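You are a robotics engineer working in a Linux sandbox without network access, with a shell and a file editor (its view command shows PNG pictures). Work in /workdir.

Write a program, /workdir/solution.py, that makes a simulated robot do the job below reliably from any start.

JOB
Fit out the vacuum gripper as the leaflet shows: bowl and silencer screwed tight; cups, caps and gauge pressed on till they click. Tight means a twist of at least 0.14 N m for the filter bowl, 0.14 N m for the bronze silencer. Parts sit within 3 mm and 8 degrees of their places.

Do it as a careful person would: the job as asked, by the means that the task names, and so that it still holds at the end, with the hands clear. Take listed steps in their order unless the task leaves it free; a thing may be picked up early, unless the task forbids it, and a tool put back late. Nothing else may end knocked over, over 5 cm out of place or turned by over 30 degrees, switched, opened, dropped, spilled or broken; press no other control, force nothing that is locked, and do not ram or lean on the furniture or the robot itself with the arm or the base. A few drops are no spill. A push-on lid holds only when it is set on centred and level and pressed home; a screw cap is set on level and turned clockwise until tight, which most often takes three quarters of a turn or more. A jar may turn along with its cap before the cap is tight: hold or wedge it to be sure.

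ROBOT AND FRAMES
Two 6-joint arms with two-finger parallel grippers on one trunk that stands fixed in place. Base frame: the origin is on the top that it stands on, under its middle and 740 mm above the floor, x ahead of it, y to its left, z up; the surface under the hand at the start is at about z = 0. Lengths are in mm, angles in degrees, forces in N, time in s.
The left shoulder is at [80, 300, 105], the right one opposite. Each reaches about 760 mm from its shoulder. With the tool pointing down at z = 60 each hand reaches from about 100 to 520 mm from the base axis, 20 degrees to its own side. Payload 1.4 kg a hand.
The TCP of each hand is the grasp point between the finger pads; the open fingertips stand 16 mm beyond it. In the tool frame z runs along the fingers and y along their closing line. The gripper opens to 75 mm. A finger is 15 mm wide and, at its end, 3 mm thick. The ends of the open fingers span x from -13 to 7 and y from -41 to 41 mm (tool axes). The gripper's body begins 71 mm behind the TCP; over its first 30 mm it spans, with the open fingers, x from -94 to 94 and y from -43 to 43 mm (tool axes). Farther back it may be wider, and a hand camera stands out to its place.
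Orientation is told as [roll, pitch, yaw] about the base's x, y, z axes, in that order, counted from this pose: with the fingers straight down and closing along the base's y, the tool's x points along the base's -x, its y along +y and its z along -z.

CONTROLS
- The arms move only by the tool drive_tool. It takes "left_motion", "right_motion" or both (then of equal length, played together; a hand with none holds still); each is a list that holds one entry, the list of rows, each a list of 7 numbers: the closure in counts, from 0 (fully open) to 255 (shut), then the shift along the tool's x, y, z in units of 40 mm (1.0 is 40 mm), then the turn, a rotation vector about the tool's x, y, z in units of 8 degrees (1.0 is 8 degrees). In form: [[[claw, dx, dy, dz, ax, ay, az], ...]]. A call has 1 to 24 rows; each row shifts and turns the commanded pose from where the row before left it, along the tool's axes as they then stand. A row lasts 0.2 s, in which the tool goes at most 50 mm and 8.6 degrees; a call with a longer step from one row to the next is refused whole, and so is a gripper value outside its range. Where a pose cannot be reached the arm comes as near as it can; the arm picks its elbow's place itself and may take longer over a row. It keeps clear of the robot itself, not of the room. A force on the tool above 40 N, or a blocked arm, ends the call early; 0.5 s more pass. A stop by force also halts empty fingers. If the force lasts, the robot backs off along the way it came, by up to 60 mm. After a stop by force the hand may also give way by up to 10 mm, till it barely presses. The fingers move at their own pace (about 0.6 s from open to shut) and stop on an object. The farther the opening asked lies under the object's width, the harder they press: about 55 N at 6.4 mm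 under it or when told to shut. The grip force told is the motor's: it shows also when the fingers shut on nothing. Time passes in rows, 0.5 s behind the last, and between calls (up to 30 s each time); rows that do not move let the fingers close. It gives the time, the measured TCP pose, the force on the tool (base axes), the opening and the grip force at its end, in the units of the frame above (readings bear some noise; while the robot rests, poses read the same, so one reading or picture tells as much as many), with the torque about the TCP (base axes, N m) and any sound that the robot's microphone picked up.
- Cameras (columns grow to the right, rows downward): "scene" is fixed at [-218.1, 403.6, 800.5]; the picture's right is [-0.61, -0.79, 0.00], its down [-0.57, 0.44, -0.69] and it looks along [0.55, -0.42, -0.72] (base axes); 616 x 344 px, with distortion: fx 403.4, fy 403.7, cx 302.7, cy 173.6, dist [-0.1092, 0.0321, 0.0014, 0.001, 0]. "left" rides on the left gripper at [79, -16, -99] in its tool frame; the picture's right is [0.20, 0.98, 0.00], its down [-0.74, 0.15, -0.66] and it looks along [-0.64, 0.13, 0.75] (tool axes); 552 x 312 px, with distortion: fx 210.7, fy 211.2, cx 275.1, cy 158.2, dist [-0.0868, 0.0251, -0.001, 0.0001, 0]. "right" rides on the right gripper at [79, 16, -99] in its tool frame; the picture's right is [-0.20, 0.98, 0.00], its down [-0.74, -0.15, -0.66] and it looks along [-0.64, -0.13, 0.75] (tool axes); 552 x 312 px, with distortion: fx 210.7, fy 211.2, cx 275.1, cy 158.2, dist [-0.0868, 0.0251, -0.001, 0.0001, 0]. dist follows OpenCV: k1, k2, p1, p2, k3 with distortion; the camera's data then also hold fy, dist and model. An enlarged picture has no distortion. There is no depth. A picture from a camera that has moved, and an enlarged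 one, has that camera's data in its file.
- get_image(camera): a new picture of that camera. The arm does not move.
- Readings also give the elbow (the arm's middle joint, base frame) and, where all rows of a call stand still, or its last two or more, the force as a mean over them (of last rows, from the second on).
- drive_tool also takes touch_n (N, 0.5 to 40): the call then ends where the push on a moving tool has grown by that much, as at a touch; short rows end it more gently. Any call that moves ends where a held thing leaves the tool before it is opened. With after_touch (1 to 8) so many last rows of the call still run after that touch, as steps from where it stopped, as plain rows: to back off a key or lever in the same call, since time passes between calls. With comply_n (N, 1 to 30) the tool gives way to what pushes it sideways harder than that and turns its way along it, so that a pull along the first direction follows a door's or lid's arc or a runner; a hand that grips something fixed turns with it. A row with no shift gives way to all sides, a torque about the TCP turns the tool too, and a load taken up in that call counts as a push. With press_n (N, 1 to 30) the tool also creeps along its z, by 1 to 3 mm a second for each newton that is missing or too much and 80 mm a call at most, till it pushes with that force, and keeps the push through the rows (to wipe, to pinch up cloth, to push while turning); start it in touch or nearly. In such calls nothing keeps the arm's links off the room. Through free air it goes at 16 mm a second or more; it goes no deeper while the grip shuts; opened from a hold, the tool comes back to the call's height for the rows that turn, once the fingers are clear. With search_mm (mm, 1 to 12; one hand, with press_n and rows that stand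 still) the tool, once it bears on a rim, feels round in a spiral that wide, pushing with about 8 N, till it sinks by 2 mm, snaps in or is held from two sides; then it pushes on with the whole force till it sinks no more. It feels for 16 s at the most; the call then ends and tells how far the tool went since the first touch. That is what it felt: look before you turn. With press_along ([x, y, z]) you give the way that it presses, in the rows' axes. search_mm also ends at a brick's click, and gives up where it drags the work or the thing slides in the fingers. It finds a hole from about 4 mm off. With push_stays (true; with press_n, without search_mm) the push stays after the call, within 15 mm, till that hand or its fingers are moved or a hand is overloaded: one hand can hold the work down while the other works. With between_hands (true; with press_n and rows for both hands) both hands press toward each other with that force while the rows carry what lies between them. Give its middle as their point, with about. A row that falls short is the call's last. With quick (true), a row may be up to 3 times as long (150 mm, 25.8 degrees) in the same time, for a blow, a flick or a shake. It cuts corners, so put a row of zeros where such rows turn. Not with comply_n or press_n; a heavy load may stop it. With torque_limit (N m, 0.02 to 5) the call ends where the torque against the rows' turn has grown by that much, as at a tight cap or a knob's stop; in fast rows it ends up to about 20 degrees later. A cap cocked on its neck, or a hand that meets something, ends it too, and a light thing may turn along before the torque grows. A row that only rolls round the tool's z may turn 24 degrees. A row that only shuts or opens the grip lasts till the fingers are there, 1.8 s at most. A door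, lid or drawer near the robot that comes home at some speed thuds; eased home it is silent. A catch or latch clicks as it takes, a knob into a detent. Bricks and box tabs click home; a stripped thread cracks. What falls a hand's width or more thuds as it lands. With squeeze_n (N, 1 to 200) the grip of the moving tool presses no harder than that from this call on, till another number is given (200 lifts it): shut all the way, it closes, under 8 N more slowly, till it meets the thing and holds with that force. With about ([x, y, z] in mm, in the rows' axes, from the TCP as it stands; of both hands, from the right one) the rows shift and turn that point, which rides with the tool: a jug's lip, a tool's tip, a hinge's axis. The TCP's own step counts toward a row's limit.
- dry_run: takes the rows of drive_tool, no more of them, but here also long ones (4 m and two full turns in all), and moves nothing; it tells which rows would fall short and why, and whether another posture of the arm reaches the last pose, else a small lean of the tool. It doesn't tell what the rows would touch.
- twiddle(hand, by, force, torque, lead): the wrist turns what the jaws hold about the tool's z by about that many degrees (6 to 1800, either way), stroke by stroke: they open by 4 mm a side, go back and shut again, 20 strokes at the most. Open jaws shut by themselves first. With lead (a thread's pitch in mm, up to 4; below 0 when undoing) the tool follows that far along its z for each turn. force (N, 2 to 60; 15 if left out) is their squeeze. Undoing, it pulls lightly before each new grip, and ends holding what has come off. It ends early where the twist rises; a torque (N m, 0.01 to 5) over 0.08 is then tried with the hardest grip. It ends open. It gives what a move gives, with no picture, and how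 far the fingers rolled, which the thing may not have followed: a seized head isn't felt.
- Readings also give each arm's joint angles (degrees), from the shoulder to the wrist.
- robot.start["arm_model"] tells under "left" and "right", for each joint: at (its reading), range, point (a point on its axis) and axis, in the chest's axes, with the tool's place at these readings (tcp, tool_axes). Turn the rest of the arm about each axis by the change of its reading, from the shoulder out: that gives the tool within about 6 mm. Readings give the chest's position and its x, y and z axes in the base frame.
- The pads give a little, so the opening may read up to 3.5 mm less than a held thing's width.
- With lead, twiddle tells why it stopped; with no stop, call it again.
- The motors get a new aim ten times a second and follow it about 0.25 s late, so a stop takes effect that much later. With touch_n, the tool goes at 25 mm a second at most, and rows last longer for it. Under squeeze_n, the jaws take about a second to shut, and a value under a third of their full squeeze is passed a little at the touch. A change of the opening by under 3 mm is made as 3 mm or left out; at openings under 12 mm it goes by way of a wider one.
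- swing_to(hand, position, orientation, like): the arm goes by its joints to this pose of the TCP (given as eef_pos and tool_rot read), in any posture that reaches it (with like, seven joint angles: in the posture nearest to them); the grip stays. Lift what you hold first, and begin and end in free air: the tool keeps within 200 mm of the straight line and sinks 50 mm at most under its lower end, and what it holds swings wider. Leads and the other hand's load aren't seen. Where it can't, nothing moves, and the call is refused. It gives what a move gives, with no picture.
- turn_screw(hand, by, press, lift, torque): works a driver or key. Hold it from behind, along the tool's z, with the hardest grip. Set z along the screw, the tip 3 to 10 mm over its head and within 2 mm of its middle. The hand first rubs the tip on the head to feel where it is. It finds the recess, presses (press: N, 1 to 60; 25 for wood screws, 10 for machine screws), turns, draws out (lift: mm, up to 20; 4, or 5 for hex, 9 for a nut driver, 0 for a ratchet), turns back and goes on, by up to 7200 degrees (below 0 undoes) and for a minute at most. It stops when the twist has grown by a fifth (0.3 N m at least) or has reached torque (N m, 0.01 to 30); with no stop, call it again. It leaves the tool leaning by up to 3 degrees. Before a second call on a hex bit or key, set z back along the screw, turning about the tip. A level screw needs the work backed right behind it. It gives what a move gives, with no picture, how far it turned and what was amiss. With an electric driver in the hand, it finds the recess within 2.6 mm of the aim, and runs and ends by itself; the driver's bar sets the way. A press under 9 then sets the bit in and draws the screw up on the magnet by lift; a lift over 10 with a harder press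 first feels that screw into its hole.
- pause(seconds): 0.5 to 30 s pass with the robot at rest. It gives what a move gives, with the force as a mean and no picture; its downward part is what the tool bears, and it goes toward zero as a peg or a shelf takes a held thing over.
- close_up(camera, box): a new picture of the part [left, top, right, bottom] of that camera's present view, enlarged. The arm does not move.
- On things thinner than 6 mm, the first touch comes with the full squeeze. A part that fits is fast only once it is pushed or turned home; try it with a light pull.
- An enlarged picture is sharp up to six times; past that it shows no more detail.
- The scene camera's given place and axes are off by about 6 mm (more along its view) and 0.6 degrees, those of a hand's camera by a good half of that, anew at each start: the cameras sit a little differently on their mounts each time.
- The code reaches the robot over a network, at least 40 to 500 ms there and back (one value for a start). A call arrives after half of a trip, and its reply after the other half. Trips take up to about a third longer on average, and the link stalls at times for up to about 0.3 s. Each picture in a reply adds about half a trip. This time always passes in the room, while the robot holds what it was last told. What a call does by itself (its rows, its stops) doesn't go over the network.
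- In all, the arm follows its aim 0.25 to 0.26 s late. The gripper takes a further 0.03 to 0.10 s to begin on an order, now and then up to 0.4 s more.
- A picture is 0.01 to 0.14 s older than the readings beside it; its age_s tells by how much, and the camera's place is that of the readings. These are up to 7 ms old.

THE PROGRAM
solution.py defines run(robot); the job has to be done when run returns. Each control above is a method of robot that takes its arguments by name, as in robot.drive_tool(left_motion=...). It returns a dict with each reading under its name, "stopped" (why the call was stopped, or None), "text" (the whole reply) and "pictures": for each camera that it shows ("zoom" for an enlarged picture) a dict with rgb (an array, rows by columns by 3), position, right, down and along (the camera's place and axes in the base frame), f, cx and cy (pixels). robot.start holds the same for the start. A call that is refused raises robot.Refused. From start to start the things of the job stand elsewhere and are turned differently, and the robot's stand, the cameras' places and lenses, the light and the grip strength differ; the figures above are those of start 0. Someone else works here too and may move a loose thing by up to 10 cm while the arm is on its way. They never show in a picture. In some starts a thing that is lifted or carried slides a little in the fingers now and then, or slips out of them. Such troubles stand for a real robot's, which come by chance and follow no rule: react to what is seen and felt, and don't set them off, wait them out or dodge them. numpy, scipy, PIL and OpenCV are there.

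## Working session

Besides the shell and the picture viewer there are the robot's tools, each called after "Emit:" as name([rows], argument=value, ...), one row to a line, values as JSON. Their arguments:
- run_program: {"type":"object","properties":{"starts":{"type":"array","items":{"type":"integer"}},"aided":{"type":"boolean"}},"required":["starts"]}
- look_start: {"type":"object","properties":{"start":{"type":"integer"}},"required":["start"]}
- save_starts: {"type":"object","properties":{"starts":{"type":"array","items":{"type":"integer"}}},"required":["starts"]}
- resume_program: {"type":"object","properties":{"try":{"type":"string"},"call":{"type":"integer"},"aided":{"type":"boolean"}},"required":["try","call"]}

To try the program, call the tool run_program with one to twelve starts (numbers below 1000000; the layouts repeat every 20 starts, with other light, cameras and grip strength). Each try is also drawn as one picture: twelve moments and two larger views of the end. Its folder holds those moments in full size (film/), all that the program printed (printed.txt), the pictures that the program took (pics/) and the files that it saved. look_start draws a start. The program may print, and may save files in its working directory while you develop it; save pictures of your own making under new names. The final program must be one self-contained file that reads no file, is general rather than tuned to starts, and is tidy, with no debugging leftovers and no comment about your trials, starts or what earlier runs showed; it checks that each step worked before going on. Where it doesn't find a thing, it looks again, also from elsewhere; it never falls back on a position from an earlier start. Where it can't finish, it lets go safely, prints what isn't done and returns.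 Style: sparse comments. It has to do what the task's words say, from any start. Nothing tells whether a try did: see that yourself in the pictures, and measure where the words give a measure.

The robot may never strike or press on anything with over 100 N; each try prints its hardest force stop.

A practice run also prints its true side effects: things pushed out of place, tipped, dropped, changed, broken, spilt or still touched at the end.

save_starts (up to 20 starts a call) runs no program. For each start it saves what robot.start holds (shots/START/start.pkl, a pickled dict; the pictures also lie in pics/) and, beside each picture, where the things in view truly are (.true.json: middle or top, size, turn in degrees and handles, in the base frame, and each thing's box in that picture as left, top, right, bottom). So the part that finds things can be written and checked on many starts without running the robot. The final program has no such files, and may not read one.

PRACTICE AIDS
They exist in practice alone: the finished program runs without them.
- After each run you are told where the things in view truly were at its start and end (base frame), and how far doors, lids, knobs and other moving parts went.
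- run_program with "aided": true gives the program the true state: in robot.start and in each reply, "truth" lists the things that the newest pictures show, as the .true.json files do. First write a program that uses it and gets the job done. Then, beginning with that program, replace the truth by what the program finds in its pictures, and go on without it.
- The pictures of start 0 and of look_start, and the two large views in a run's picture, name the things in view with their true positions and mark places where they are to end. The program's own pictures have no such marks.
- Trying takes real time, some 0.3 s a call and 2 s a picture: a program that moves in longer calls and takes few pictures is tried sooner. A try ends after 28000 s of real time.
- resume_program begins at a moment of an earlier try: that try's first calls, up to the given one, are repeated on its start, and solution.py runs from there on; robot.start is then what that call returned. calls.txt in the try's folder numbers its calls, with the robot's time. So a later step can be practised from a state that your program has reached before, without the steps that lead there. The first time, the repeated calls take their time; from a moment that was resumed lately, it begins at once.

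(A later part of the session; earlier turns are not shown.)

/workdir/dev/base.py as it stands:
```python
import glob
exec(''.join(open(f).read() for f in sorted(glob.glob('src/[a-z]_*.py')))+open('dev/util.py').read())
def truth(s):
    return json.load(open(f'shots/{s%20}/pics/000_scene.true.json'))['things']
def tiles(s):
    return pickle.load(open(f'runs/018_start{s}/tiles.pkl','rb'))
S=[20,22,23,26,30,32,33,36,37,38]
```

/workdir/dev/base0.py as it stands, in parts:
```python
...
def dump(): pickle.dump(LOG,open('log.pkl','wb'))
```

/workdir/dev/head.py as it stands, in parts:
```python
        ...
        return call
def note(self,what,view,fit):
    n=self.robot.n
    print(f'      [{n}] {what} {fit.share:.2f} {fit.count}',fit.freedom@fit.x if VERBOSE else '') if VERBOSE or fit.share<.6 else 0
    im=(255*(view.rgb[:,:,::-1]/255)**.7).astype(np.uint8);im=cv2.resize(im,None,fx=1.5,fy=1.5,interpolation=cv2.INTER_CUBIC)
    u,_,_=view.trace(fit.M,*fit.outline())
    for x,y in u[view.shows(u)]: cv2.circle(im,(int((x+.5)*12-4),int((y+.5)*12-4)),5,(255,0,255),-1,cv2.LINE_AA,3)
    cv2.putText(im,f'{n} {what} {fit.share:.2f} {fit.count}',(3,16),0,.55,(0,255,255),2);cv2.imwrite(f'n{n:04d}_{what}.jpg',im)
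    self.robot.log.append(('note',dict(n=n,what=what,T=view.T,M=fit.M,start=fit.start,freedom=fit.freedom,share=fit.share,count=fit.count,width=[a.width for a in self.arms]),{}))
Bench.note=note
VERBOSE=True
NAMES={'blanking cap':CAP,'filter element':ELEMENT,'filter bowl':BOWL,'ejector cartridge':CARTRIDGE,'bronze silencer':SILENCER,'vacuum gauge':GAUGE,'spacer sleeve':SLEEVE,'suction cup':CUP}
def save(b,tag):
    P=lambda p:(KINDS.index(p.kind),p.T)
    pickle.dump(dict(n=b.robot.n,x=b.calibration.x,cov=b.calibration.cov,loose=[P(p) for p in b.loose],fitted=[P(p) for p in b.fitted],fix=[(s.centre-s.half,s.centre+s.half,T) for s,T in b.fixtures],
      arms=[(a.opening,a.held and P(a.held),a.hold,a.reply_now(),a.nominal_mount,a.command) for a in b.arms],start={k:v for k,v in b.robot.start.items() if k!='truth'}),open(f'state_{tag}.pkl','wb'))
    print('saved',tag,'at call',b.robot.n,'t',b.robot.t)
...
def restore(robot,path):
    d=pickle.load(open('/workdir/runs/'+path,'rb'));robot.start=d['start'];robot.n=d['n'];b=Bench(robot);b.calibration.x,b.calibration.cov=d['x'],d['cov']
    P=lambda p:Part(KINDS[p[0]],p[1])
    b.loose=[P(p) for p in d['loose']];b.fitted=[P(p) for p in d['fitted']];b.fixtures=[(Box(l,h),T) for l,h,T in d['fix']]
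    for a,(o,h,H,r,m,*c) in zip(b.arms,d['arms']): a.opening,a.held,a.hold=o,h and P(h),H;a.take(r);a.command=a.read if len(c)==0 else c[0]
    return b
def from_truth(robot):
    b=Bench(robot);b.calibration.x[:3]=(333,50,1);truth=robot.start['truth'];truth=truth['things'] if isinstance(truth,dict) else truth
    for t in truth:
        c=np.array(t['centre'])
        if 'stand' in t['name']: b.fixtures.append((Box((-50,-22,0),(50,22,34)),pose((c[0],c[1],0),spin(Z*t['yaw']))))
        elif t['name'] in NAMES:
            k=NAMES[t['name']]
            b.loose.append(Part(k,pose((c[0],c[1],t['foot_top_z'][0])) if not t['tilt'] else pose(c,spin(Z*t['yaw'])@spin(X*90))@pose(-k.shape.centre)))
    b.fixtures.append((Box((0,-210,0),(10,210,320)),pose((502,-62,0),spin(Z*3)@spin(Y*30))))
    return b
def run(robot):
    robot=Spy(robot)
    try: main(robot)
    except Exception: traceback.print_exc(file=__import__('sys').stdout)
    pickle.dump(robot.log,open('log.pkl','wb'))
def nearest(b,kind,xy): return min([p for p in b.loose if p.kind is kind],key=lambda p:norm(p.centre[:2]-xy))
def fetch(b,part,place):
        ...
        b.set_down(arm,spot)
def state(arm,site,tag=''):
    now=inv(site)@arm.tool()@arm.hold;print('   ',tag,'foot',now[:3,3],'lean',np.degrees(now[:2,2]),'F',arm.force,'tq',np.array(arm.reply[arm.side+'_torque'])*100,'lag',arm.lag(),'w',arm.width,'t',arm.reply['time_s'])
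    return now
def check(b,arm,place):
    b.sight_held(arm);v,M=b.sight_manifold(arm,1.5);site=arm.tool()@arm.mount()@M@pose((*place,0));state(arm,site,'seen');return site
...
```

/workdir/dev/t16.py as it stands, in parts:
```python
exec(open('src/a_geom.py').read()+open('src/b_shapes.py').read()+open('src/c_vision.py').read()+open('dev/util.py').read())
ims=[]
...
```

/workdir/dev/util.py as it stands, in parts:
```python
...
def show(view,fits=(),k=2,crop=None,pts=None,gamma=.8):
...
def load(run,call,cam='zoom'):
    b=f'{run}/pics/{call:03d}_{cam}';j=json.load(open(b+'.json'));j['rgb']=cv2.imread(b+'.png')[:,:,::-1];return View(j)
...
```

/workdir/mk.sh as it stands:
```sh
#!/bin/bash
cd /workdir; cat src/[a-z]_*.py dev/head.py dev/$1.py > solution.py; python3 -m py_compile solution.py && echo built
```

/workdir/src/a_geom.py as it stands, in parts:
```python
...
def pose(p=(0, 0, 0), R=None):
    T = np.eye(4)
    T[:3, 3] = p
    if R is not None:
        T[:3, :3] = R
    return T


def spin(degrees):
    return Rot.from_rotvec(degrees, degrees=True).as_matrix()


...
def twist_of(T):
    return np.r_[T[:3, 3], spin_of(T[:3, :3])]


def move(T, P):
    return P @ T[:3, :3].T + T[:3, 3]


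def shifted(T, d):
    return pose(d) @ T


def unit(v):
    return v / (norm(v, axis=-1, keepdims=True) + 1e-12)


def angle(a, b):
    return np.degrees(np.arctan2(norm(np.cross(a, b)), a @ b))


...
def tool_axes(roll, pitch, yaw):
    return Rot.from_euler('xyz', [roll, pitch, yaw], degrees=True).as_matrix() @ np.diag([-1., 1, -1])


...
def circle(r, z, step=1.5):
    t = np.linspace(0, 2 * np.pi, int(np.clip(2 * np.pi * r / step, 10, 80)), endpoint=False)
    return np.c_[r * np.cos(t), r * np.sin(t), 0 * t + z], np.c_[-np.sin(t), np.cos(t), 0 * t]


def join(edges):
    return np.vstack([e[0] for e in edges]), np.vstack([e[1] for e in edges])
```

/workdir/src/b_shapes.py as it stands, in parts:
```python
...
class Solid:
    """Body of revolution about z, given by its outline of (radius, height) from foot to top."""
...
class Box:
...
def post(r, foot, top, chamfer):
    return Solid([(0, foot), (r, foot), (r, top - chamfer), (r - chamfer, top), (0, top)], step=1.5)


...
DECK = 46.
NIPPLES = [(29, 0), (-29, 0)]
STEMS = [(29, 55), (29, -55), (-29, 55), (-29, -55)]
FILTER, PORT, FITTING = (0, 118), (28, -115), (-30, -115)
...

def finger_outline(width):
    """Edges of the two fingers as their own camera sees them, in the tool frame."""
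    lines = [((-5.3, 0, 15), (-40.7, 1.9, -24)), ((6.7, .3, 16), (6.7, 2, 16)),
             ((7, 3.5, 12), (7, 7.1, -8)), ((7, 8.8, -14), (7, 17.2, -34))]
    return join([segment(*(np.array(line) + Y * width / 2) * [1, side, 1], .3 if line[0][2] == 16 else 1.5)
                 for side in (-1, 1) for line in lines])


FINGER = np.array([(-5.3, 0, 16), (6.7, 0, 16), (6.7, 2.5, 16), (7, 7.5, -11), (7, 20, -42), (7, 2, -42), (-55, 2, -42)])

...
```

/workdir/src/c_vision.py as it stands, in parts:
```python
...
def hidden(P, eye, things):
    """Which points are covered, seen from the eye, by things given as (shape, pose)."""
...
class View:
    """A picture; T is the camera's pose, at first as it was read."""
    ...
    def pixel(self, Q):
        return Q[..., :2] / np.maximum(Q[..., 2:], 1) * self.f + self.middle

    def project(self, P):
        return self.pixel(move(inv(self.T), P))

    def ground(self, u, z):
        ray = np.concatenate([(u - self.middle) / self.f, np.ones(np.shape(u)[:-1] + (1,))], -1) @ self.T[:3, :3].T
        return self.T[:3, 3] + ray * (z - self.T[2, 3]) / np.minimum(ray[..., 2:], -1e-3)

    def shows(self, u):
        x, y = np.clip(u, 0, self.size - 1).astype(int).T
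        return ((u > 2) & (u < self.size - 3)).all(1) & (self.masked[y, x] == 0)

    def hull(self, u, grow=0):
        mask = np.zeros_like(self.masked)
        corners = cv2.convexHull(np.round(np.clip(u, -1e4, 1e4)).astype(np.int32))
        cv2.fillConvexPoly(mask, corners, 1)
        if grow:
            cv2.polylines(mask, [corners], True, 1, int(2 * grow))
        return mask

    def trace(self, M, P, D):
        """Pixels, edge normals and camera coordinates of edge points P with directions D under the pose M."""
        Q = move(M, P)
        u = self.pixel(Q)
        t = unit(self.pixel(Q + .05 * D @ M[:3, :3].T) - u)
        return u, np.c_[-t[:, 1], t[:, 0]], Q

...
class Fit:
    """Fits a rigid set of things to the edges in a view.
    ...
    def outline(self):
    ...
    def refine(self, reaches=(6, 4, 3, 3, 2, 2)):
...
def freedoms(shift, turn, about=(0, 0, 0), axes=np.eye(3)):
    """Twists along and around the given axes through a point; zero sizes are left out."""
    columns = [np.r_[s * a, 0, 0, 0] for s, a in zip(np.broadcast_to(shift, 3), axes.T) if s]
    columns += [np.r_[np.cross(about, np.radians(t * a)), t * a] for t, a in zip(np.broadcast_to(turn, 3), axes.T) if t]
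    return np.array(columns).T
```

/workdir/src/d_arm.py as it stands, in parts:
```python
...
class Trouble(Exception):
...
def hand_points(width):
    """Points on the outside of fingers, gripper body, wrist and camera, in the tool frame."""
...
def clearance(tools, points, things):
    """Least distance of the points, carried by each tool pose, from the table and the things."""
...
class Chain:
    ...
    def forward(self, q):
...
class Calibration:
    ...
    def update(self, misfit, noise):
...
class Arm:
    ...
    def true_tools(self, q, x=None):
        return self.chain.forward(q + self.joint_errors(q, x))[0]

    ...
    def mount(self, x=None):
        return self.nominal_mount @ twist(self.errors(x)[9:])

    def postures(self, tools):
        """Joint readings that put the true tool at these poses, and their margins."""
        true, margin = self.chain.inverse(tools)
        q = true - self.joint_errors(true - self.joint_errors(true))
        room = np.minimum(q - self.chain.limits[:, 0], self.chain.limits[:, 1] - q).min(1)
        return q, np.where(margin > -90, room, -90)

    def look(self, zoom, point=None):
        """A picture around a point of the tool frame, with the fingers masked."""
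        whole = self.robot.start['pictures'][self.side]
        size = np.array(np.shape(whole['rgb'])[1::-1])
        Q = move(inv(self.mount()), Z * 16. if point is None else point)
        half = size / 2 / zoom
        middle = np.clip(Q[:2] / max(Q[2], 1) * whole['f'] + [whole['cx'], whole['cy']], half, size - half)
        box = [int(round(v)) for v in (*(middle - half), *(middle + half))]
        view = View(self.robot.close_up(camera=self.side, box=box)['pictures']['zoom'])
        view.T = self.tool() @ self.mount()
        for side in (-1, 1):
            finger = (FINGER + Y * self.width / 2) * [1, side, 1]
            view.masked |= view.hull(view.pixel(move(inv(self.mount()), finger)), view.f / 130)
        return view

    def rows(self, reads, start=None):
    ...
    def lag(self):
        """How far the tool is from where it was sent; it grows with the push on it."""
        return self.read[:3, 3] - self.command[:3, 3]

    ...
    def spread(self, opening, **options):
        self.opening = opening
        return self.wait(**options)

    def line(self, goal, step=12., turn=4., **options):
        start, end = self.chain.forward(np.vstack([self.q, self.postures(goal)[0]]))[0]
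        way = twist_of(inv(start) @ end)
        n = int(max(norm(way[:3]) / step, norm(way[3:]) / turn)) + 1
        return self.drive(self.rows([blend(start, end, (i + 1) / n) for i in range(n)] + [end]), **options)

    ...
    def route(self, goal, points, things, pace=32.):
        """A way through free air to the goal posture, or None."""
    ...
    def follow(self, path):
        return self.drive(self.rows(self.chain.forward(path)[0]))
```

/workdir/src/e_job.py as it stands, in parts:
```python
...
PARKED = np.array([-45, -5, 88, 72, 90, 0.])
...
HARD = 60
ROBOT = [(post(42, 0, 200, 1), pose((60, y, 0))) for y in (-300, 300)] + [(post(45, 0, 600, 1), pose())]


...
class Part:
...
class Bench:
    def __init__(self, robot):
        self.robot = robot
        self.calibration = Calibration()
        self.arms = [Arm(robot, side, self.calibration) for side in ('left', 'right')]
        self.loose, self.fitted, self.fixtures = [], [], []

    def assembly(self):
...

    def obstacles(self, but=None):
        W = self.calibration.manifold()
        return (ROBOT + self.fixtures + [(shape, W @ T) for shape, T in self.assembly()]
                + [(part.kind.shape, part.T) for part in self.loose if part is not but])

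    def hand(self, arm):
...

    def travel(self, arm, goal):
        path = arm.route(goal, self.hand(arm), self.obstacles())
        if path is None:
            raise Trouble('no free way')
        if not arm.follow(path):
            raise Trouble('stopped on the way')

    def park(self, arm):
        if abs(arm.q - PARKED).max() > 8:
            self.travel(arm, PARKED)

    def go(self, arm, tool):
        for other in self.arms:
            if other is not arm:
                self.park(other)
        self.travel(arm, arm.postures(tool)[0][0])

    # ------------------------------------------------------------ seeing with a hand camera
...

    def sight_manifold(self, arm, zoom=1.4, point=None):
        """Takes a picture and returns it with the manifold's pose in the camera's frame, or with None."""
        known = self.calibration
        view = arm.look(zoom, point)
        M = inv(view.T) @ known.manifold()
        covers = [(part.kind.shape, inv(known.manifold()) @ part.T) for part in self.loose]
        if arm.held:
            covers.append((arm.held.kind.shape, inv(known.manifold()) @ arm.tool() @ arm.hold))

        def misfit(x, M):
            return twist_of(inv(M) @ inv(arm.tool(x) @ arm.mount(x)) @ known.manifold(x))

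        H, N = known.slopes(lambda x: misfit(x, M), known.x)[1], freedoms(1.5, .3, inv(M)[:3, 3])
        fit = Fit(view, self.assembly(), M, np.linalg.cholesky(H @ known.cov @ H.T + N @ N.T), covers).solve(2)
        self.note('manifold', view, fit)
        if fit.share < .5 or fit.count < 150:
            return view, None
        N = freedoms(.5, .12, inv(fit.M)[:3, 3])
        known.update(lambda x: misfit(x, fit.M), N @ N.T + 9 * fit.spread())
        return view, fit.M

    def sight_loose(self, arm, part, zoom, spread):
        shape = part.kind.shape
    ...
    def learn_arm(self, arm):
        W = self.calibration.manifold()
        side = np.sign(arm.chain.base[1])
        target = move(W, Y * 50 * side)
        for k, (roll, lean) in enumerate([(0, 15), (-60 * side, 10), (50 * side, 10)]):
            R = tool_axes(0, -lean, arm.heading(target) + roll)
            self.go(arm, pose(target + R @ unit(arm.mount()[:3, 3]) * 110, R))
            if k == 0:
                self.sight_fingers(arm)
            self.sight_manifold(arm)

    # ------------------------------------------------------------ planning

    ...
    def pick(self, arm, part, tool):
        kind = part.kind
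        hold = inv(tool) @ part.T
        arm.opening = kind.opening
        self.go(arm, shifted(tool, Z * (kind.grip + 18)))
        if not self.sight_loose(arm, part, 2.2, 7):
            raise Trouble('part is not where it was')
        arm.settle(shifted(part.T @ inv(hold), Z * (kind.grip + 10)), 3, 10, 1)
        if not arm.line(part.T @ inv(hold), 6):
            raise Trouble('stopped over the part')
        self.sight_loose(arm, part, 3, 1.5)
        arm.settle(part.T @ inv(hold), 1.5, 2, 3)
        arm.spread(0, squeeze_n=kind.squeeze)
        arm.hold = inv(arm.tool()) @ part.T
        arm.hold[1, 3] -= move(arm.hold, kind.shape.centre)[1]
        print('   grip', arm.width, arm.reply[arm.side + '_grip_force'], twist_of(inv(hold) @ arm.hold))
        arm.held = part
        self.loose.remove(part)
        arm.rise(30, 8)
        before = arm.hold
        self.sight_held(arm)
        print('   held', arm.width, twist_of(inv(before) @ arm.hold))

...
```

View /workdir/pics/a.png

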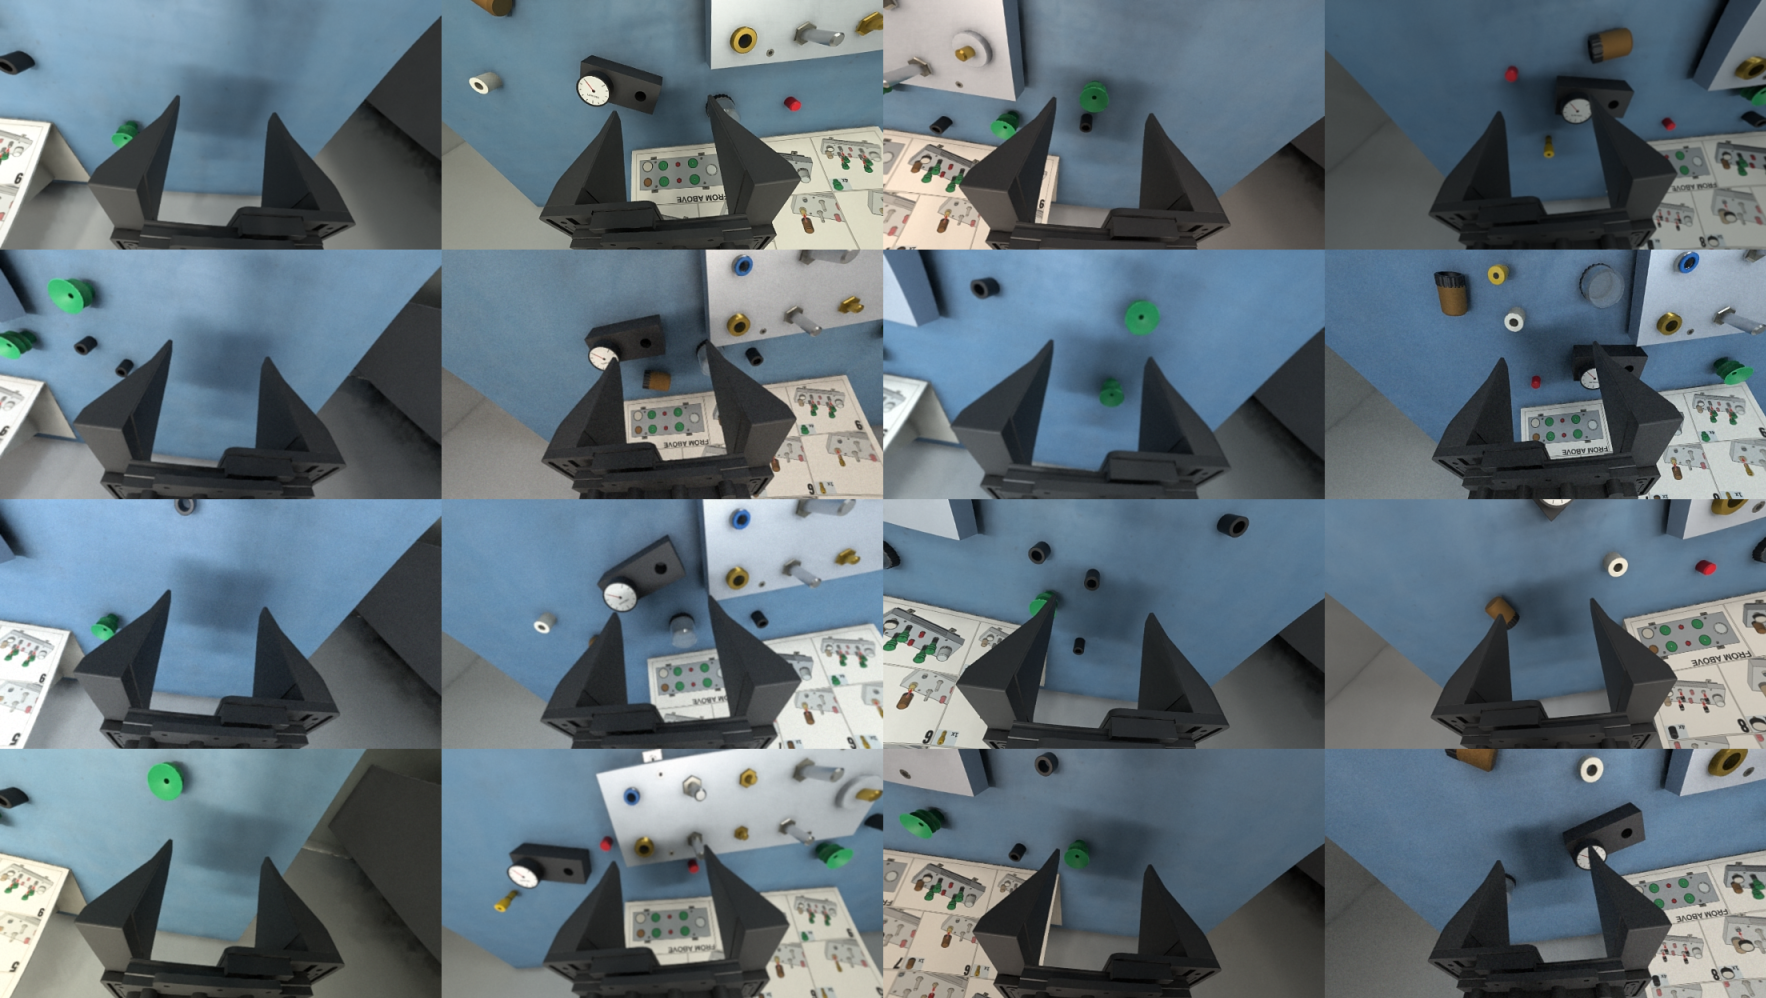

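```bash
cd /workdir; python3 - <<'E'
import re
s=open('src/b_shapes.py').read()
s=s[:s.index('FINGER = np.array')]+'''FINGER = np.array([(-5.3, 0, 16), (6.7, 0, 16), (6.7, 2.5, 16), (7, 7.5, -11), (7, 20, -42), (7, 29, -52), (7, 2, -52), (-70, 2, -52)])
PALM = np.array([(x, y, z) for x, z in [(-95, -58), (10, -58), (10, -90)] for y in (-56, 56)])
STAND = Box((-50, -22, 0), (50, 22, 34))
LEAFLET, LEAFLET_LEAN = Box((0, -210, 0), (110, 210, 306)), pose(R=spin(Y * 30))


def tube(bore, r, height):
    c = .72
    return Solid([(bore, c), (bore + c, 0), (r - c, 0), (r, c), (r, height - c), (r - c, height), (bore + c, height),
                  (bore, height - c), (bore, c)], faint=[0, 1, 2, 5, 6, 8])


class Kind:
    """A kind of part.

    `tints` lists its colours by the height up to which they reach, `rests` the tilts at which it can lie.
    Its foot meets the manifold at the height `entry` and is home at `seat`; the fingertips reach `grip` below its top.
    """

    def __init__(self, name, shape, tints, rests, places, entry, seat, grip, squeeze, push=0, lead=0, clear=0):
        self.name, self.shape, self.tints, self.rests = name, shape, tints, rests
        self.places, self.entry, self.seat = places, entry, seat
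        self.grip, self.squeeze, self.push, self.lead = grip, squeeze, push, lead
        self.clear = clear or entry
        self.width = 2 * shape.radius
        self.opening = min(75, self.width + 20)
        t = np.arange(8) * np.pi / 4
        self.points = np.array([(r * np.cos(a), r * np.sin(a), z) for a in t
                                for r, z in shape.outline[shape.outline[:, 0] > 3]])

    def resting(self, tilt):
        """The pose at this tilt on a level surface, with the middle over the origin and the top toward x."""
        T = pose(R=spin(Y * tilt)) @ pose(-self.shape.centre)
        return shifted(T, -Z * move(T, self.points)[:, 2].min())

    def hold(self, lean):
        """The pose of the standing part in a tool that leans about its closing line."""
        R = tool_axes(0, -lean, 0).T
        return pose((0, 0, 16 - self.grip / 2) - R @ Z * (self.shape.height - self.grip / 2), R)


CAP = Kind('cap', Solid([(0, 0), (7.9, 0), (7.9, 15.95), (6.5, 18.05), (0, 18.05)]),
           {'red': 99}, (0, 90, 180), NIPPLES, 15, 4.5, 11, 40, push=22)
ELEMENT = Kind('filter element', tube(5.45, 11.97, 26), {'light': 99}, (0, 90), [FILTER], 24.1, 10.15, 14, 30)
BOWL = Kind('filter bowl', Solid([(0, 0), (20.6, 0), (20.6, 11.3), (19.35, 11.3), (19.35, 40.5), (16.8, 43.5), (0, 43.5)], faint=[2]),
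            {'dark': 11.5, 'glass': 99}, (0, 90, 180), [FILTER], 10, 0, 20, 30, lead=2, clear=36.2)
CARTRIDGE = Kind('cartridge', Solid([(0, 0), (4.5, 0), (5.7, 1.5), (5.7, 28), (8.5, 28), (8.5, 42.3), (7.8, 43), (3, 43), (0, 43)],
                                    faint=[2, 3]), {'warm': 99}, (0, 84, 180), [PORT], 10, -18, 13, 30)
SILENCER = Kind('silencer', Solid([(11.7, 0), (15.7, 0), (15.7, 11.2), (15.4, 11.2), (15.4, 42), (12.9, 45), (0, 45)], faint=[2]),
                {'dark': 11.5, 'warm': 99}, (0, 90, 180), [PORT], 10, 0, 20, 30, lead=2, clear=25)
GAUGE = Kind('gauge', Solid([(0, 0), (4, 0), (4, 13), (7, 13), (7, 19), (19.9, 19), (19.9, 34), (18.05, 34), (0, 34)], faint=[2, 3, 4]),
             {'dark': 33, 'white': 99}, (0, 50, 90, 180), [FITTING], 10.6, -1.5, 14, 40, push=25)
SLEEVE = Kind('sleeve', tube(5.45, 9.47, 25.5), {'dark': 99}, (0, 90), STEMS, 41.15, 4.1, 14, 30)
CUP = Kind('cup', Solid([(0, 0), (9.45, 0), (9.45, 12), (15.45, 16.1), (10, 20.3), (15.45, 24.65), (10, 28.5), (17.72, 36.15),
                         (2.9, 29.15), (0, 29.15)], faint=[2, 4, 6]), {'green': 99}, (0, 83, 180), STEMS, 41.15, 29.8, 23, 12, push=22)
KINDS = [CAP, ELEMENT, BOWL, CARTRIDGE, SILENCER, GAUGE, SLEEVE, CUP]

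'''
open('src/b_shapes.py','w').write(s)
s=open('src/d_arm.py').read()
s=s.replace('''        for side in (-1, 1):
            finger = (FINGER + Y * self.width / 2) * [1, side, 1]
            view.masked |= view.hull(view.pixel(move(inv(self.mount()), finger)), view.f / 130)
        return view
''','''        self.mask_hand(view)
        return view

    def mask_hand(self, view):
        for points in [(FINGER + Y * self.width / 2) * [1, side, 1] for side in (-1, 1)] + [PALM]:
            view.masked |= view.hull(view.pixel(move(inv(self.mount()), points)), view.f / 130)
''')
open('src/d_arm.py','w').write(s)
E
cat > src/c_zfind.py <<'E'
# ---------------------------------------------------------------- finding things by colour

def tint_maps(view):
    """Masks of the pixels by their colour relative to the table's."""
    log = np.log(cv2.GaussianBlur(view.rgb, (0, 0), .8) + 8)
    colour = np.dstack([log[..., :2] - log[..., 2:], log.mean(2)])
    free = colour[view.masked == 0][::7]
    table = np.median(free[np.argsort(free[:, 0] + free[:, 1])[:len(free) // 3]], 0)
    like = free[norm((free - table)[:, :2], axis=1) < .1]
    red, green, light = np.moveaxis(colour - [*np.median(like[:, :2], 0), np.percentile(like[:, 2], 65)], 2, 0)
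    maps = {'table': (np.hypot(red, green) < .12) & (light > -1.05), 'red': (red > .68) & (green < .25 * red),
            'green': (green > .25) & (green > red + .15), 'warm': (red > .7) & (green > .35 * red)}
    plain = ~np.any(list(maps.values()), 0)
    maps.update(plain=plain, dark=plain & (light < -.3), light=plain & (light > -.8), white=plain & (light > -.05),
                glass=plain & (abs(light + .25) < .6))
    return maps


def locate(views, inside, outside, low, high, yaws):
    """Where a light thing stands, by points that lie on it and on the table around it; with a score up to 1."""
    points = np.vstack([inside, outside])
    sign = np.r_[np.ones(len(inside)), -np.ones(len(outside))]
    maps = [tint_maps(view) for view in views]
    maps = [np.pad((m['light'] * 1. - m['table']) * (view.masked == 0), 1) for m, view in zip(maps, views)]
    for step in (16, 4):
        xy = np.mgrid[low[0]:high[0] + 1:step, low[1]:high[1] + 1:step].reshape(2, -1).T
        scores = []
        for yaw in yaws:
            P = np.pad(xy, ((0, 0), (0, 1)))[:, None] + points @ spin(Z * yaw).T
            votes = 0
            for view, m in zip(views, maps):
                u = np.clip(view.project(P) + 1.5, 0, view.size + 1).astype(int)
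                votes = votes + m[u[..., 1], u[..., 0]]
            scores.append((np.clip(votes, -1, 1) * sign).mean(1))
        k, i = np.unravel_index(np.argmax(scores), np.shape(scores))
        best, low, high, yaws = (*xy[i], yaws[k]), xy[i] - 20, xy[i] + 20, yaws[k] + np.arange(-6, 6.1, 1.5)
    return np.array(best), np.max(scores)


def frame_points(low, high, margins):
    """Points (x, y) on rectangles that lie outside the given one by each of the margins."""
    points = []
    for m in margins:
        (x0, y0), (x1, y1) = np.array(low) - m, np.array(high) + m
        points += [(x, y) for x in (x0, x1) for y in np.linspace(y0, y1, 9)]
        points += [(x, y) for y in (y0, y1) for x in np.linspace(x0, x1, 7)]
    return np.array(points)


def locate_manifold(views):
    inside, outside = (np.insert(frame_points((-55, -147), (55, 147), m), 2, DECK, 1) for m in [(-6, -20), (8, 25)])
    return locate(views, inside, outside, (150, -400), (550, 400), np.arange(0, 180, 10.))


def locate_leaflet(views):
    inside, outside = (frame_points((0, -210), (120, 210), m) for m in [(-4, -12), (5, 16)])
    inside, outside = (move(LEAFLET_LEAN, np.insert(p[p[:, 0] < 100, ::-1], 0, 0, 1)) for p in (inside, outside))
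    (x, y, yaw), score = locate(views, inside, outside, (400, -450), (700, 450), np.arange(-40, 41, 8.))
    return pose((x, y, 0), spin(Z * yaw)) @ LEAFLET_LEAN, score


def hull_points(shape):
    if isinstance(shape, Box):
        return shape.corners
    return np.vstack([circle(shape.radius, z, 4)[0] for z in (shape.outline[:, 1].min(), shape.height)])


def patches(kind, eye):
    """Convex patches of one tint each that make up a part's look, from back to front."""
    o = kind.shape.outline
    pieces = [(a, b) for a, b in zip(o, o[1:]) if abs(b - a).max() > 2]
    pieces.sort(key=lambda piece: -abs((piece[0][1] + piece[1][1]) / 2 - eye[2]))
    return [(np.vstack([circle(r + .01, z, 4)[0] for r, z in (a, b)]),
             next(tint for tint, top in kind.tints.items() if (a[1] + b[1]) / 2 < top)) for a, b in pieces]


def match(view, maps, look, T, key, reach):
    """Slides a thing's look over the tint maps; gives its score, up to 1, and the shift in pixels."""
    pixels = [view.project(move(T, points)) for points, _ in look]
    low, high = np.vstack(pixels).min(0), np.vstack(pixels).max(0)
    rim = int((high - low).min() / 7) + 2
    low, size = np.floor(low).astype(int) - rim, np.ceil(high - low).astype(int) + 2 * rim + 1
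    if size.max() > 2 * view.size.max():
        return 0, np.zeros(2)
    names = sorted({tint for _, tint in look})
    painted = np.zeros(size[::-1], np.uint8)
    for u, (_, tint) in zip(pixels, look):
        cv2.fillConvexPoly(painted, cv2.convexHull(np.round(u - low).astype(np.int32)), names.index(tint) + 1)
    around = (cv2.dilate(painted, np.ones((2 * rim + 1,) * 2)) > 0) & (painted == 0)

    def votes(tint, where):
        window = cv2.warpAffine(maps[tint], np.c_[np.eye(2), reach - low], tuple(map(int, size + 2 * reach)), flags=cv2.INTER_NEAREST)
        return cv2.matchTemplate(window, where.astype(np.float32), cv2.TM_CCORR)

    score = sum(votes(tint, painted == i + 1) for i, tint in enumerate(names)) - (votes(key, around) + around.sum()) / 2
    _, best, _, at = cv2.minMaxLoc(score)
    return best / (painted > 0).sum(), np.array(at) - reach


def blobs(view, mask, least, level=0):
    """The middles of the patches in a mask that cover so many square mm, with their areas."""
    _, _, stats, middles = cv2.connectedComponentsWithStats(cv2.morphologyEx(mask.astype(np.uint8), cv2.MORPH_OPEN, np.ones((2, 2))))
    areas = stats[1:, 4] * (move(inv(view.T), view.ground(middles[1:], level + 15))[:, 2] / view.f) ** 2
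    return [(u, area) for u, area in zip(middles[1:], areas) if area > least]


def recognise(view, kinds, level=0):
    """The parts of these kinds, and the stand (as None), that rest on a level surface in view: (score, kind, pose)."""
    tints = tint_maps(view)
    maps = {tint: ((m * 2. - 1) * (view.masked == 0)).astype(np.float32) for tint, m in tints.items()}
    found = []
    for kind in kinds:
        shape, key = (kind.shape, list(kind.tints)[-1]) if kind else (STAND, 'plain')
        poses = [pose(R=spin(Z * yaw)) for yaw in range(0, 180, 10)] if kind is None else [
            pose(Z * 21 * (kind is GAUGE and tilt == 0), spin(Z * yaw)) @ kind.resting(tilt)
            for tilt in kind.rests for yaw in range(0, 360 if tilt % 180 else 1, 15)]
        for u, area in blobs(view, maps[key] > 0, .4 * shape.bound ** 2, level):
            if area > 9 * shape.bound ** 2:
                continue
            tries = []
            for T in poses:
                height = level + move(T, shape.centre)[2]
                T = shifted(T, view.ground(u, height) - Z * (height - level))
                look = patches(kind, move(inv(T), view.T[:3, 3])) if kind else [(STAND.corners, 'plain')]
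                score, d = match(view, maps, look, T, key, int(.6 * shape.bound * view.f / norm(T[:3, 3] - view.T[:3, 3])))
                tries.append((score, shifted(T, view.ground(u + d, height) - view.ground(u, height))))
            tries.sort(key=lambda t: -t[0])
            for score, T in tries[:4]:
                if score > max(.4, tries[0][0] - .12):
                    free = freedoms([2, 2, 3], [1, 1, 6], shape.centre, T[:3, :3].T)
                    fit = Fit(view, [(shape, pose())], inv(view.T) @ T, free).refine()
                    found.append((score + fit.share, kind, T, fit, score))
    chosen = []
    for score, kind, T, fit, s0 in sorted(found, key=lambda f: -f[0]):
        if all((k is None) != (kind is None) and GAUGE in (k, kind) or norm((T - other)[:2, 3]) > 30 for _, k, other, *_ in chosen):
            chosen.append((score, kind, T, fit, s0))
    return chosen

E
cat > dev/t19.py <<'E'
exec(open('dev/base.py').read())
class R: pass
r=R();r.start=pickle.load(open('shots/1/start.pkl','rb'));b=Bench(r);a=b.arms[0]
import itertools
q=np.array([(0,q1,q2,80,q4,q5) for q1 in(-40,-20,0,20,35) for q2 in (30,50,70,90,110) for q4 in (50,90,130) for q5 in (-105,0,105)],float)
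T=a.chain.forward(q)[0];C=T@a.mount();P=hand_points(12)@T[:,:3,:3].transpose(0,2,1)+T[:,None,:3,3]
for i in range(len(q)):
    off=angle(C[i,:3,2],-Z)
    if P[i,:,2].min()>110 and off<48: print(q[i,[1,2,4,5]],'cam',np.round(C[i,:3,3]-[60,300,0]),'off',round(off),'low',round(P[i,:,2].min()),'xmax',round(P[i,:,0].max()))
E
python3 dev/t19.py
```

```text
[-40.  90.  50. 105.] cam [  69. -132.  514.] off 33 low 350 xmax 230
[-40.  90.  90. 105.] cam [ 138. -115.  456.] off 45 low 347 xmax 270
[ -40.   90.  130. -105.] cam [ 45. 138. 494.] off 48 low 350 xmax 230
[-40. 110.  50. 105.] cam [ 127. -132.  427.] off 13 low 258 xmax 246
[ -40.  110.   90. -105.] cam [144. 124. 333.] off 48 low 226 xmax 267
[-40. 110.  90. 105.] cam [ 172. -115.  349.] off 37 low 226 xmax 267
[ -40.  110.  130. -105.] cam [ 97. 138. 416.] off 28 low 258 xmax 246
[-20.  70.  50. 105.] cam [ 149. -132.  560.] off 33 low 396 xmax 309
[-20.  70.  90. 105.] cam [ 218. -115.  502.] off 45 low 393 xmax 349
[ -20.   70.  130. -105.] cam [124. 138. 539.] off 48 low 396 xmax 309
[-20.  90.  50. 105.] cam [ 206. -132.  473.] off 13 low 304 xmax 325
[ -20.   90.   90. -105.] cam [224. 124. 379.] off 48 low 272 xmax 346
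[-20.  90.  90. 105.] cam [ 251. -115.  395.] off 37 low 272 xmax 346
[ -20.   90.  130. -105.] cam [176. 138. 462.] off 28 low 304 xmax 325
[-20. 110.  50. 105.] cam [ 230. -132.  371.] off 7 low 218 xmax 316
[ -20.  110.   90. -105.] cam [215. 124. 277.] off 41 low 161 xmax 325
[-20. 110.  90. 105.] cam [ 246. -115.  282.] off 37 low 161 xmax 325
[ -20.  110.  130. -105.] cam [198. 138. 371.] off 8 low 218 xmax 316
[  0.  50.  50. 105.] cam [ 239. -132.  576.] off 33 low 412 xmax 400
[  0.  50.  90. 105.] cam [ 308. -115.  518.] off 45 low 409 xmax 439
[   0.   50.  130. -105.] cam [215. 138. 555.] off 48 low 412 xmax 400
[  0.  70.  50. 105.] cam [ 297. -132.  489.] off 13 low 320 xmax 416
[   0.   70.   90. -105.] cam [314. 124. 395.] off 48 low 288 xmax 437
[  0.  70.  90. 105.] cam [ 342. -115.  411.] off 37 low 288 xmax 437
[   0.   70.  130. -105.] cam [267. 138. 477.] off 28 low 320 xmax 416
[  0.  90.  50. 105.] cam [ 321. -132.  387.] off 7 low 233 xmax 407
[   0.   90.   90. -105.] cam [305. 124. 293.] off 41 low 177 xmax 415
[  0.  90.  90. 105.] cam [ 336. -115.  298.] off 37 low 177 xmax 416
[   0.   90.  130. -105.] cam [289. 138. 387.] off 8 low 233 xmax 407
[  0. 110.  50.   0.] cam [129. -56. 250.] off 40 low 132 xmax 363
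[  0. 110.  50. 105.] cam [ 309. -132.  283.] off 27 low 139 xmax 390
[   0.  110.  130. -105.] cam [279. 138. 293.] off 12 low 139 xmax 390
[ 20.  30.  50. 105.] cam [ 329. -132.  560.] off 33 low 396 xmax 490
[ 20.  30.  90. 105.] cam [ 398. -115.  502.] off 45 low 393 xmax 530
[  20.   30.  130. -105.] cam [305. 138. 539.] off 48 low 396 xmax 490
[ 20.  50.  50. 105.] cam [ 387. -132.  473.] off 13 low 304 xmax 506
[  20.   50.   90. -105.] cam [405. 124. 379.] off 48 low 272 xmax 527
[ 20.  50.  90. 105.] cam [ 432. -115.  395.] off 37 low 272 xmax 527
[  20.   50.  130. -105.] cam [357. 138. 462.] off 28 low 304 xmax 506
[ 20.  70.  50. 105.] cam [ 411. -132.  371.] off 7 low 218 xmax 497
[  20.   70.   90. -105.] cam [396. 124. 277.] off 41 low 161 xmax 506
[ 20.  70.  90. 105.] cam [ 427. -115.  282.] off 37 low 161 xmax 506
[  20.   70.  130. -105.] cam [379. 138. 371.] off 8 low 218 xmax 497
[20. 90. 50.  0.] cam [219. -56. 234.] off 40 low 116 xmax 453
[ 20.  90.  50. 105.] cam [ 399. -132.  267.] off 27 low 123 xmax 480
[  20.   90.  130. -105.] cam [369. 138. 278.] off 12 low 123 xmax 480
[ 35.  30.  50. 105.] cam [ 437. -132.  464.] off 18 low 295 xmax 567
[ 35.  30.  90. 105.] cam [ 488. -115.  391.] off 38 low 270 xmax 593
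[  35.   30.  130. -105.] cam [408. 138. 451.] off 33 low 295 xmax 567
[ 35.  50.  50. 105.] cam [ 470. -132.  365.] off 3 low 206 xmax 562
[  35.   50.   90. -105.] cam [462. 124. 270.] off 42 low 155 xmax 575
[ 35.  50.  90. 105.] cam [ 493. -115.  278.] off 36 low 155 xmax 575
[  35.   50.  130. -105.] cam [438. 138. 362.] off 13 low 206 xmax 562
[ 35.  70.  50. 105.] cam [ 467. -132.  260.] off 22 low 113 xmax 547
[  35.   70.  130. -105.] cam [436. 138. 269.] off 7 low 113 xmax 547
```

```bash
cd /workdir; python3 - <<'E'
s=open('src/b_shapes.py').read()
s=s.replace('''

def finger_outline''','''FEET = [(Box((-55, -145, -DECK), (55, 150, -30)), pose())] + [(Box((-76, y - 13, -DECK), (76, y + 13, 4 - DECK)), pose()) for y in (-86, 91)]


def finger_outline''',1)
open('src/b_shapes.py','w').write(s)
s=open('src/e_job.py').read()
s=s.replace('''ROBOT = [(post(42, 0, 200, 1), pose((60, y, 0))) for y in (-300, 300)] + [(post(45, 0, 600, 1), pose())]
''','''ROBOT = [(shape, pose((60, y, 0))) for y in (-300, 300) for shape in (post(42, 0, 200, 1), Box((-36, -100, 0), (36, 100, 3)))]
ROBOT += [(post(45, 0, 600, 1), pose())]
TABLE = np.array([(x, y, 10.) for x in range(40, 680, 25) for y in range(-625, 626, 25)])
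VANTAGES = np.array([(heading, shoulder, 90 - shoulder, 80, *wrist) for heading in range(-50, 101, 15)
                     for shoulder in (-20, 0, 20) for wrist in ((50, 105), (130, -105))], float)
''')
s=s.replace('''        self.loose, self.fitted, self.fixtures = [], [], []
''','''        self.loose, self.fitted = [], []
        self.leaflet = self.stand = None
''')
s=s.replace('''        return (ROBOT + self.fixtures + [(shape, W @ T) for shape, T in self.assembly()]
                + [(part.kind.shape, part.T) for part in self.loose if part is not but])
''','''        things = [(LEAFLET, self.leaflet), (STAND, self.stand)] + [(shape, W @ T) for shape, T in self.assembly() + FEET]
        things += [(part.kind.shape, part.T) for part in self.loose if part is not but]
        return ROBOT + [thing for thing in things if thing[1] is not None]
''')
s=s.replace('''        self.note('manifold', view, fit)
        if fit.share < .5 or fit.count < 150:
            return view, None
        N = freedoms(.5, .12, inv(fit.M)[:3, 3])
        known.update(lambda x: misfit(x, fit.M), N @ N.T + 9 * fit.spread())
        return view, fit.M
''','''        self.note('manifold', view, fit)
        if fit.share < .5 or fit.count < 150:
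            return None
        N = freedoms(.5, .12, inv(fit.M)[:3, 3])
        known.update(lambda x: misfit(x, fit.M), N @ N.T + 9 * fit.spread())
        view.T = arm.tool() @ arm.mount()
        return fit
''')
s=s.replace('''    def sight_manifold(self, arm, zoom=1.4, point=None):
        """Takes a picture and returns it with the manifold's pose in the camera's frame, or with None."""
        known = self.calibration
        view = arm.look(zoom, point)
''','''    def sight_manifold(self, arm, view):
        """Fits the manifold in the arm's view and learns from it; None if it doesn't show."""
        known = self.calibration
''')
s=s.replace('''            self.sight_manifold(arm)

''','''            self.sight_manifold(arm, arm.look(1.4))

    # ------------------------------------------------------------ surveying

    def overlook(self, wanted, most=14):
        """Yields views from above, each from where a hand sees most of the table points still wanted."""
        wanted, things, stations = wanted.astype(float), self.obstacles(), []
        for arm in self.arms:
            view = View(self.robot.start['pictures'][arm.side])
            arm.mask_hand(view, 12)
            view.masked = cv2.dilate(view.masked, np.ones((25, 25)), borderValue=1, borderType=cv2.BORDER_CONSTANT)
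            tools = arm.true_tools(VANTAGES)
            for q, tool, room in zip(VANTAGES, tools, clearance(tools, hand_points(12), things)):
                view.T = tool @ arm.mount()
                seen = view.shows(view.project(TABLE)) & (unit(view.T[:3, 3] - TABLE)[:, 2] > .75)
                if room > 40 and wanted @ seen > 0:
                    seen[seen] = ~hidden(TABLE[seen], view.T[:3, 3], [thing for thing in things if thing[0].bound > 50])
                    stations.append((arm, q, seen))
        for _ in range(most):
            gains = [wanted @ seen / (1 + abs(q - arm.q).sum() / 900) for arm, q, seen in stations]
            arm, q, seen = stations.pop(int(np.argmax(gains)))
            wanted[seen] *= .1
            arm.opening = 12
            if self.go(arm, q):
                yield arm, arm.look(1)

    def find_manifold(self):
        known, views = self.calibration, []
        for arm, view in self.overlook((abs(TABLE[:, 0] - 350) < 110) & (abs(TABLE[:, 1]) < 300), 8):
            views = views[-2:] + [view]
            place, score = locate_manifold(views)
            print('manifold', place, score)
            if score > .45:
                x, cov, T = known.x, known.cov, view.T
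                tries = []
                for turn in (0, -180):
                    known.x, known.cov, view.T = np.r_[place + [0, 0, turn], x[3:]], cov, T
                    fit = self.sight_manifold(arm, view)
                    tries.append((fit.score if fit else 0, known.x, known.cov))
                score, known.x, known.cov = max(tries, key=lambda t: t[0])
                if score:
                    return
        raise Trouble('the manifold is not in sight')

    def find_leaflet(self):
        views = []
        for arm, view in self.overlook((abs(TABLE[:, 0] - 560) < 70) & (abs(TABLE[:, 1]) < 420), 5):
            self.sight_manifold(arm, view)
            self.mask_known(view)
            views.append(view)
            T, score = locate_leaflet(views)
            print('leaflet', twist_of(T @ inv(LEAFLET_LEAN)), score)
            self.leaflet = T if score > .4 else None
            if score > .72:
                return

    def mask_known(self, view, but=None):
        for shape, T in self.obstacles(but):
            Q = move(inv(view.T) @ T, hull_points(shape))
            if Q[:, 2].max() > 30:
                Q[:, 2] = np.maximum(Q[:, 2], 30)
                view.masked |= view.hull(view.pixel(Q), 3 * view.f / Q[:, 2].mean() + 1)

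    def missing(self):
        present = [part.kind for part in self.loose + self.fitted + [arm.held for arm in self.arms if arm.held]]
        return [kind for kind in KINDS if present.count(kind) < len(kind.places)] + [None] * (self.stand is None)

    def survey(self, wanted):
        """Looks closely at whatever on the table is not yet known, till nothing is missing."""
        for arm, view in self.overlook(wanted):
            self.sight_manifold(arm, view)
            odd = ~tint_maps(view)['table']
            self.mask_known(view)
            self.note('wide', view, None)
            for u, area in blobs(view, odd & (view.masked == 0), 90):
                spot = view.ground(u, 15)
                if area > 12000 or not view.shows(u[None])[0] or norm(TABLE - spot, axis=1).min() > 25:
                    continue
                if unit(view.T[:3, 3] - spot)[2] < .7:
                    continue
                near = arm.look(4, move(inv(arm.tool()), spot))
                self.mask_known(near)
                found = recognise(near, self.missing())
                self.note('near', near, found)
                for score, kind, T, *_ in found:
                    if score > 1.15 and kind in self.missing():
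                        if kind:
                            self.loose.append(Part(kind, T))
                        else:
                            self.stand = T
                self.mask_known(view)
                if not self.missing():
                    return

''')
s=s.replace('''    def travel(self, arm, goal):
        path = arm.route(goal, self.hand(arm), self.obstacles())
        if path is None:
            raise Trouble('no free way')
        if not arm.follow(path):
            raise Trouble('stopped on the way')

    def park(self, arm):
        if abs(arm.q - PARKED).max() > 8:
            self.travel(arm, PARKED)

    def go(self, arm, tool):
        for other in self.arms:
            if other is not arm:
                self.park(other)
        self.travel(arm, arm.postures(tool)[0][0])
''','''    def travel(self, arm, goal):
        path = arm.route(goal, self.hand(arm), self.obstacles())
        if path is not None and not arm.follow(path):
            raise Trouble('stopped on the way')
        return path is not None

    def park(self, arm):
        return abs(arm.q - PARKED).max() < 8 or self.travel(arm, PARKED)

    def go(self, arm, posture):
        return all(self.park(other) for other in self.arms if other is not arm) and self.travel(arm, posture)

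    def reach(self, arm, tool):
        if not self.go(arm, arm.postures(tool)[0][0]):
            raise Trouble('no free way')
''')
s=s.replace('self.go(arm, pose(target','self.reach(arm, pose(target').replace('self.go(arm, shifted(','self.reach(arm, shifted(')
open('src/e_job.py','w').write(s)
s=open('src/d_arm.py').read()
s=s.replace('''        self.mask_hand(view)
''','''        self.mask_hand(view, self.width)
''').replace('def mask_hand(self, view):','def mask_hand(self, view, width):').replace("(FINGER + Y * self.width / 2) * [1, side, 1] for side","(FINGER + Y * width / 2) * [1, side, 1] for side")
open('src/d_arm.py','w').write(s)
s=open('dev/head.py').read()
i=s.index('def note');j=s.index('Bench.note=note')
s=s[:i]+'''def note(self,what,view,fit):
    n=self.robot.n
    fits=[] if fit is None else [f[3] for f in fit] if isinstance(fit,list) else [fit]
    text=' '.join(f'{f[1].name[:9] if f[1] else "stand"} {f[4]:.2f}+{f[3].share:.2f}' for f in fit) if isinstance(fit,list) else f'{fit.share:.2f} {fit.count}' if fit else ''
    if isinstance(fit,Fit) and (VERBOSE or fit.share<.55): print(f'      [{n}] {what} {text}',fit.freedom@fit.x)
    im=(255*(view.rgb[:,:,::-1]/255)**.7).astype(np.uint8);im[view.masked>0]//=2;im=cv2.resize(im,None,fx=1.5,fy=1.5,interpolation=cv2.INTER_CUBIC)
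    for f in fits:
        u,_,_=view.trace(f.M,*f.outline())
        for x,y in u[view.shows(u)]: cv2.circle(im,(int((x+.5)*12-4),int((y+.5)*12-4)),5,(255,0,255),-1,cv2.LINE_AA,3)
    cv2.putText(im,f'{n} {what} {text}',(3,18),0,.65,(0,255,255),2);cv2.imwrite(f'n{n:04d}_{what}.jpg',im)
    if KEEP: pickle.dump(dict(rgb=view.rgb.astype(np.uint8),f=view.f,middle=view.middle,T=view.T,masked=np.packbits(view.masked),
       fit=isinstance(fit,Fit) and dict(M=fit.M,start=fit.start,freedom=fit.freedom,share=fit.share,count=fit.count),width=[a.width for a in self.arms]),open(f'v{n:04d}_{what}.pkl','wb'))
KEEP=True
'''+s[j:]
s=s.replace("fix=[(s.centre-s.half,s.centre+s.half,T) for s,T in b.fixtures],","leaflet=b.leaflet,stand=b.stand,")
s=s.replace("b.fixtures=[(Box(l,h),T) for l,h,T in d['fix']]","b.leaflet,b.stand=d.get('leaflet'),d.get('stand')")
i=s.index('def from_truth');j=s.index('def run(robot)')
s=s[:i]+s[j:s.index('def nearest')]+'''def state(arm,site,tag=''):
    now=inv(site)@arm.tool()@arm.hold;print('   ',tag,'foot',now[:3,3],'lean',np.degrees(now[:2,2]),'F',arm.force,'tq',np.array(arm.reply[arm.side+'_torque'])*100,'lag',arm.lag(),'w',arm.width,'t',arm.reply['time_s'])
    return now
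'''
open('dev/head.py','w').write(s)
E
cat > dev/x11.py <<'E'
def main(robot):
    global VERBOSE;VERBOSE=False
    t=time.process_time();b=Bench(robot);b.calibration.x[:2]=350,0
    b.find_manifold();print('found',b.calibration.x[:3],robot.n)
    for a in b.arms: b.learn_arm(a)
    print('cal',b.calibration.x[:3],robot.n);b.find_leaflet();save(b,'cal')
    b.survey(np.ones(len(TABLE)));print('missing',[k and k.name for k in b.missing()],'cpu',round(time.process_time()-t));save(b,'seen')
E
./mk.sh x11
```

```text
built
```

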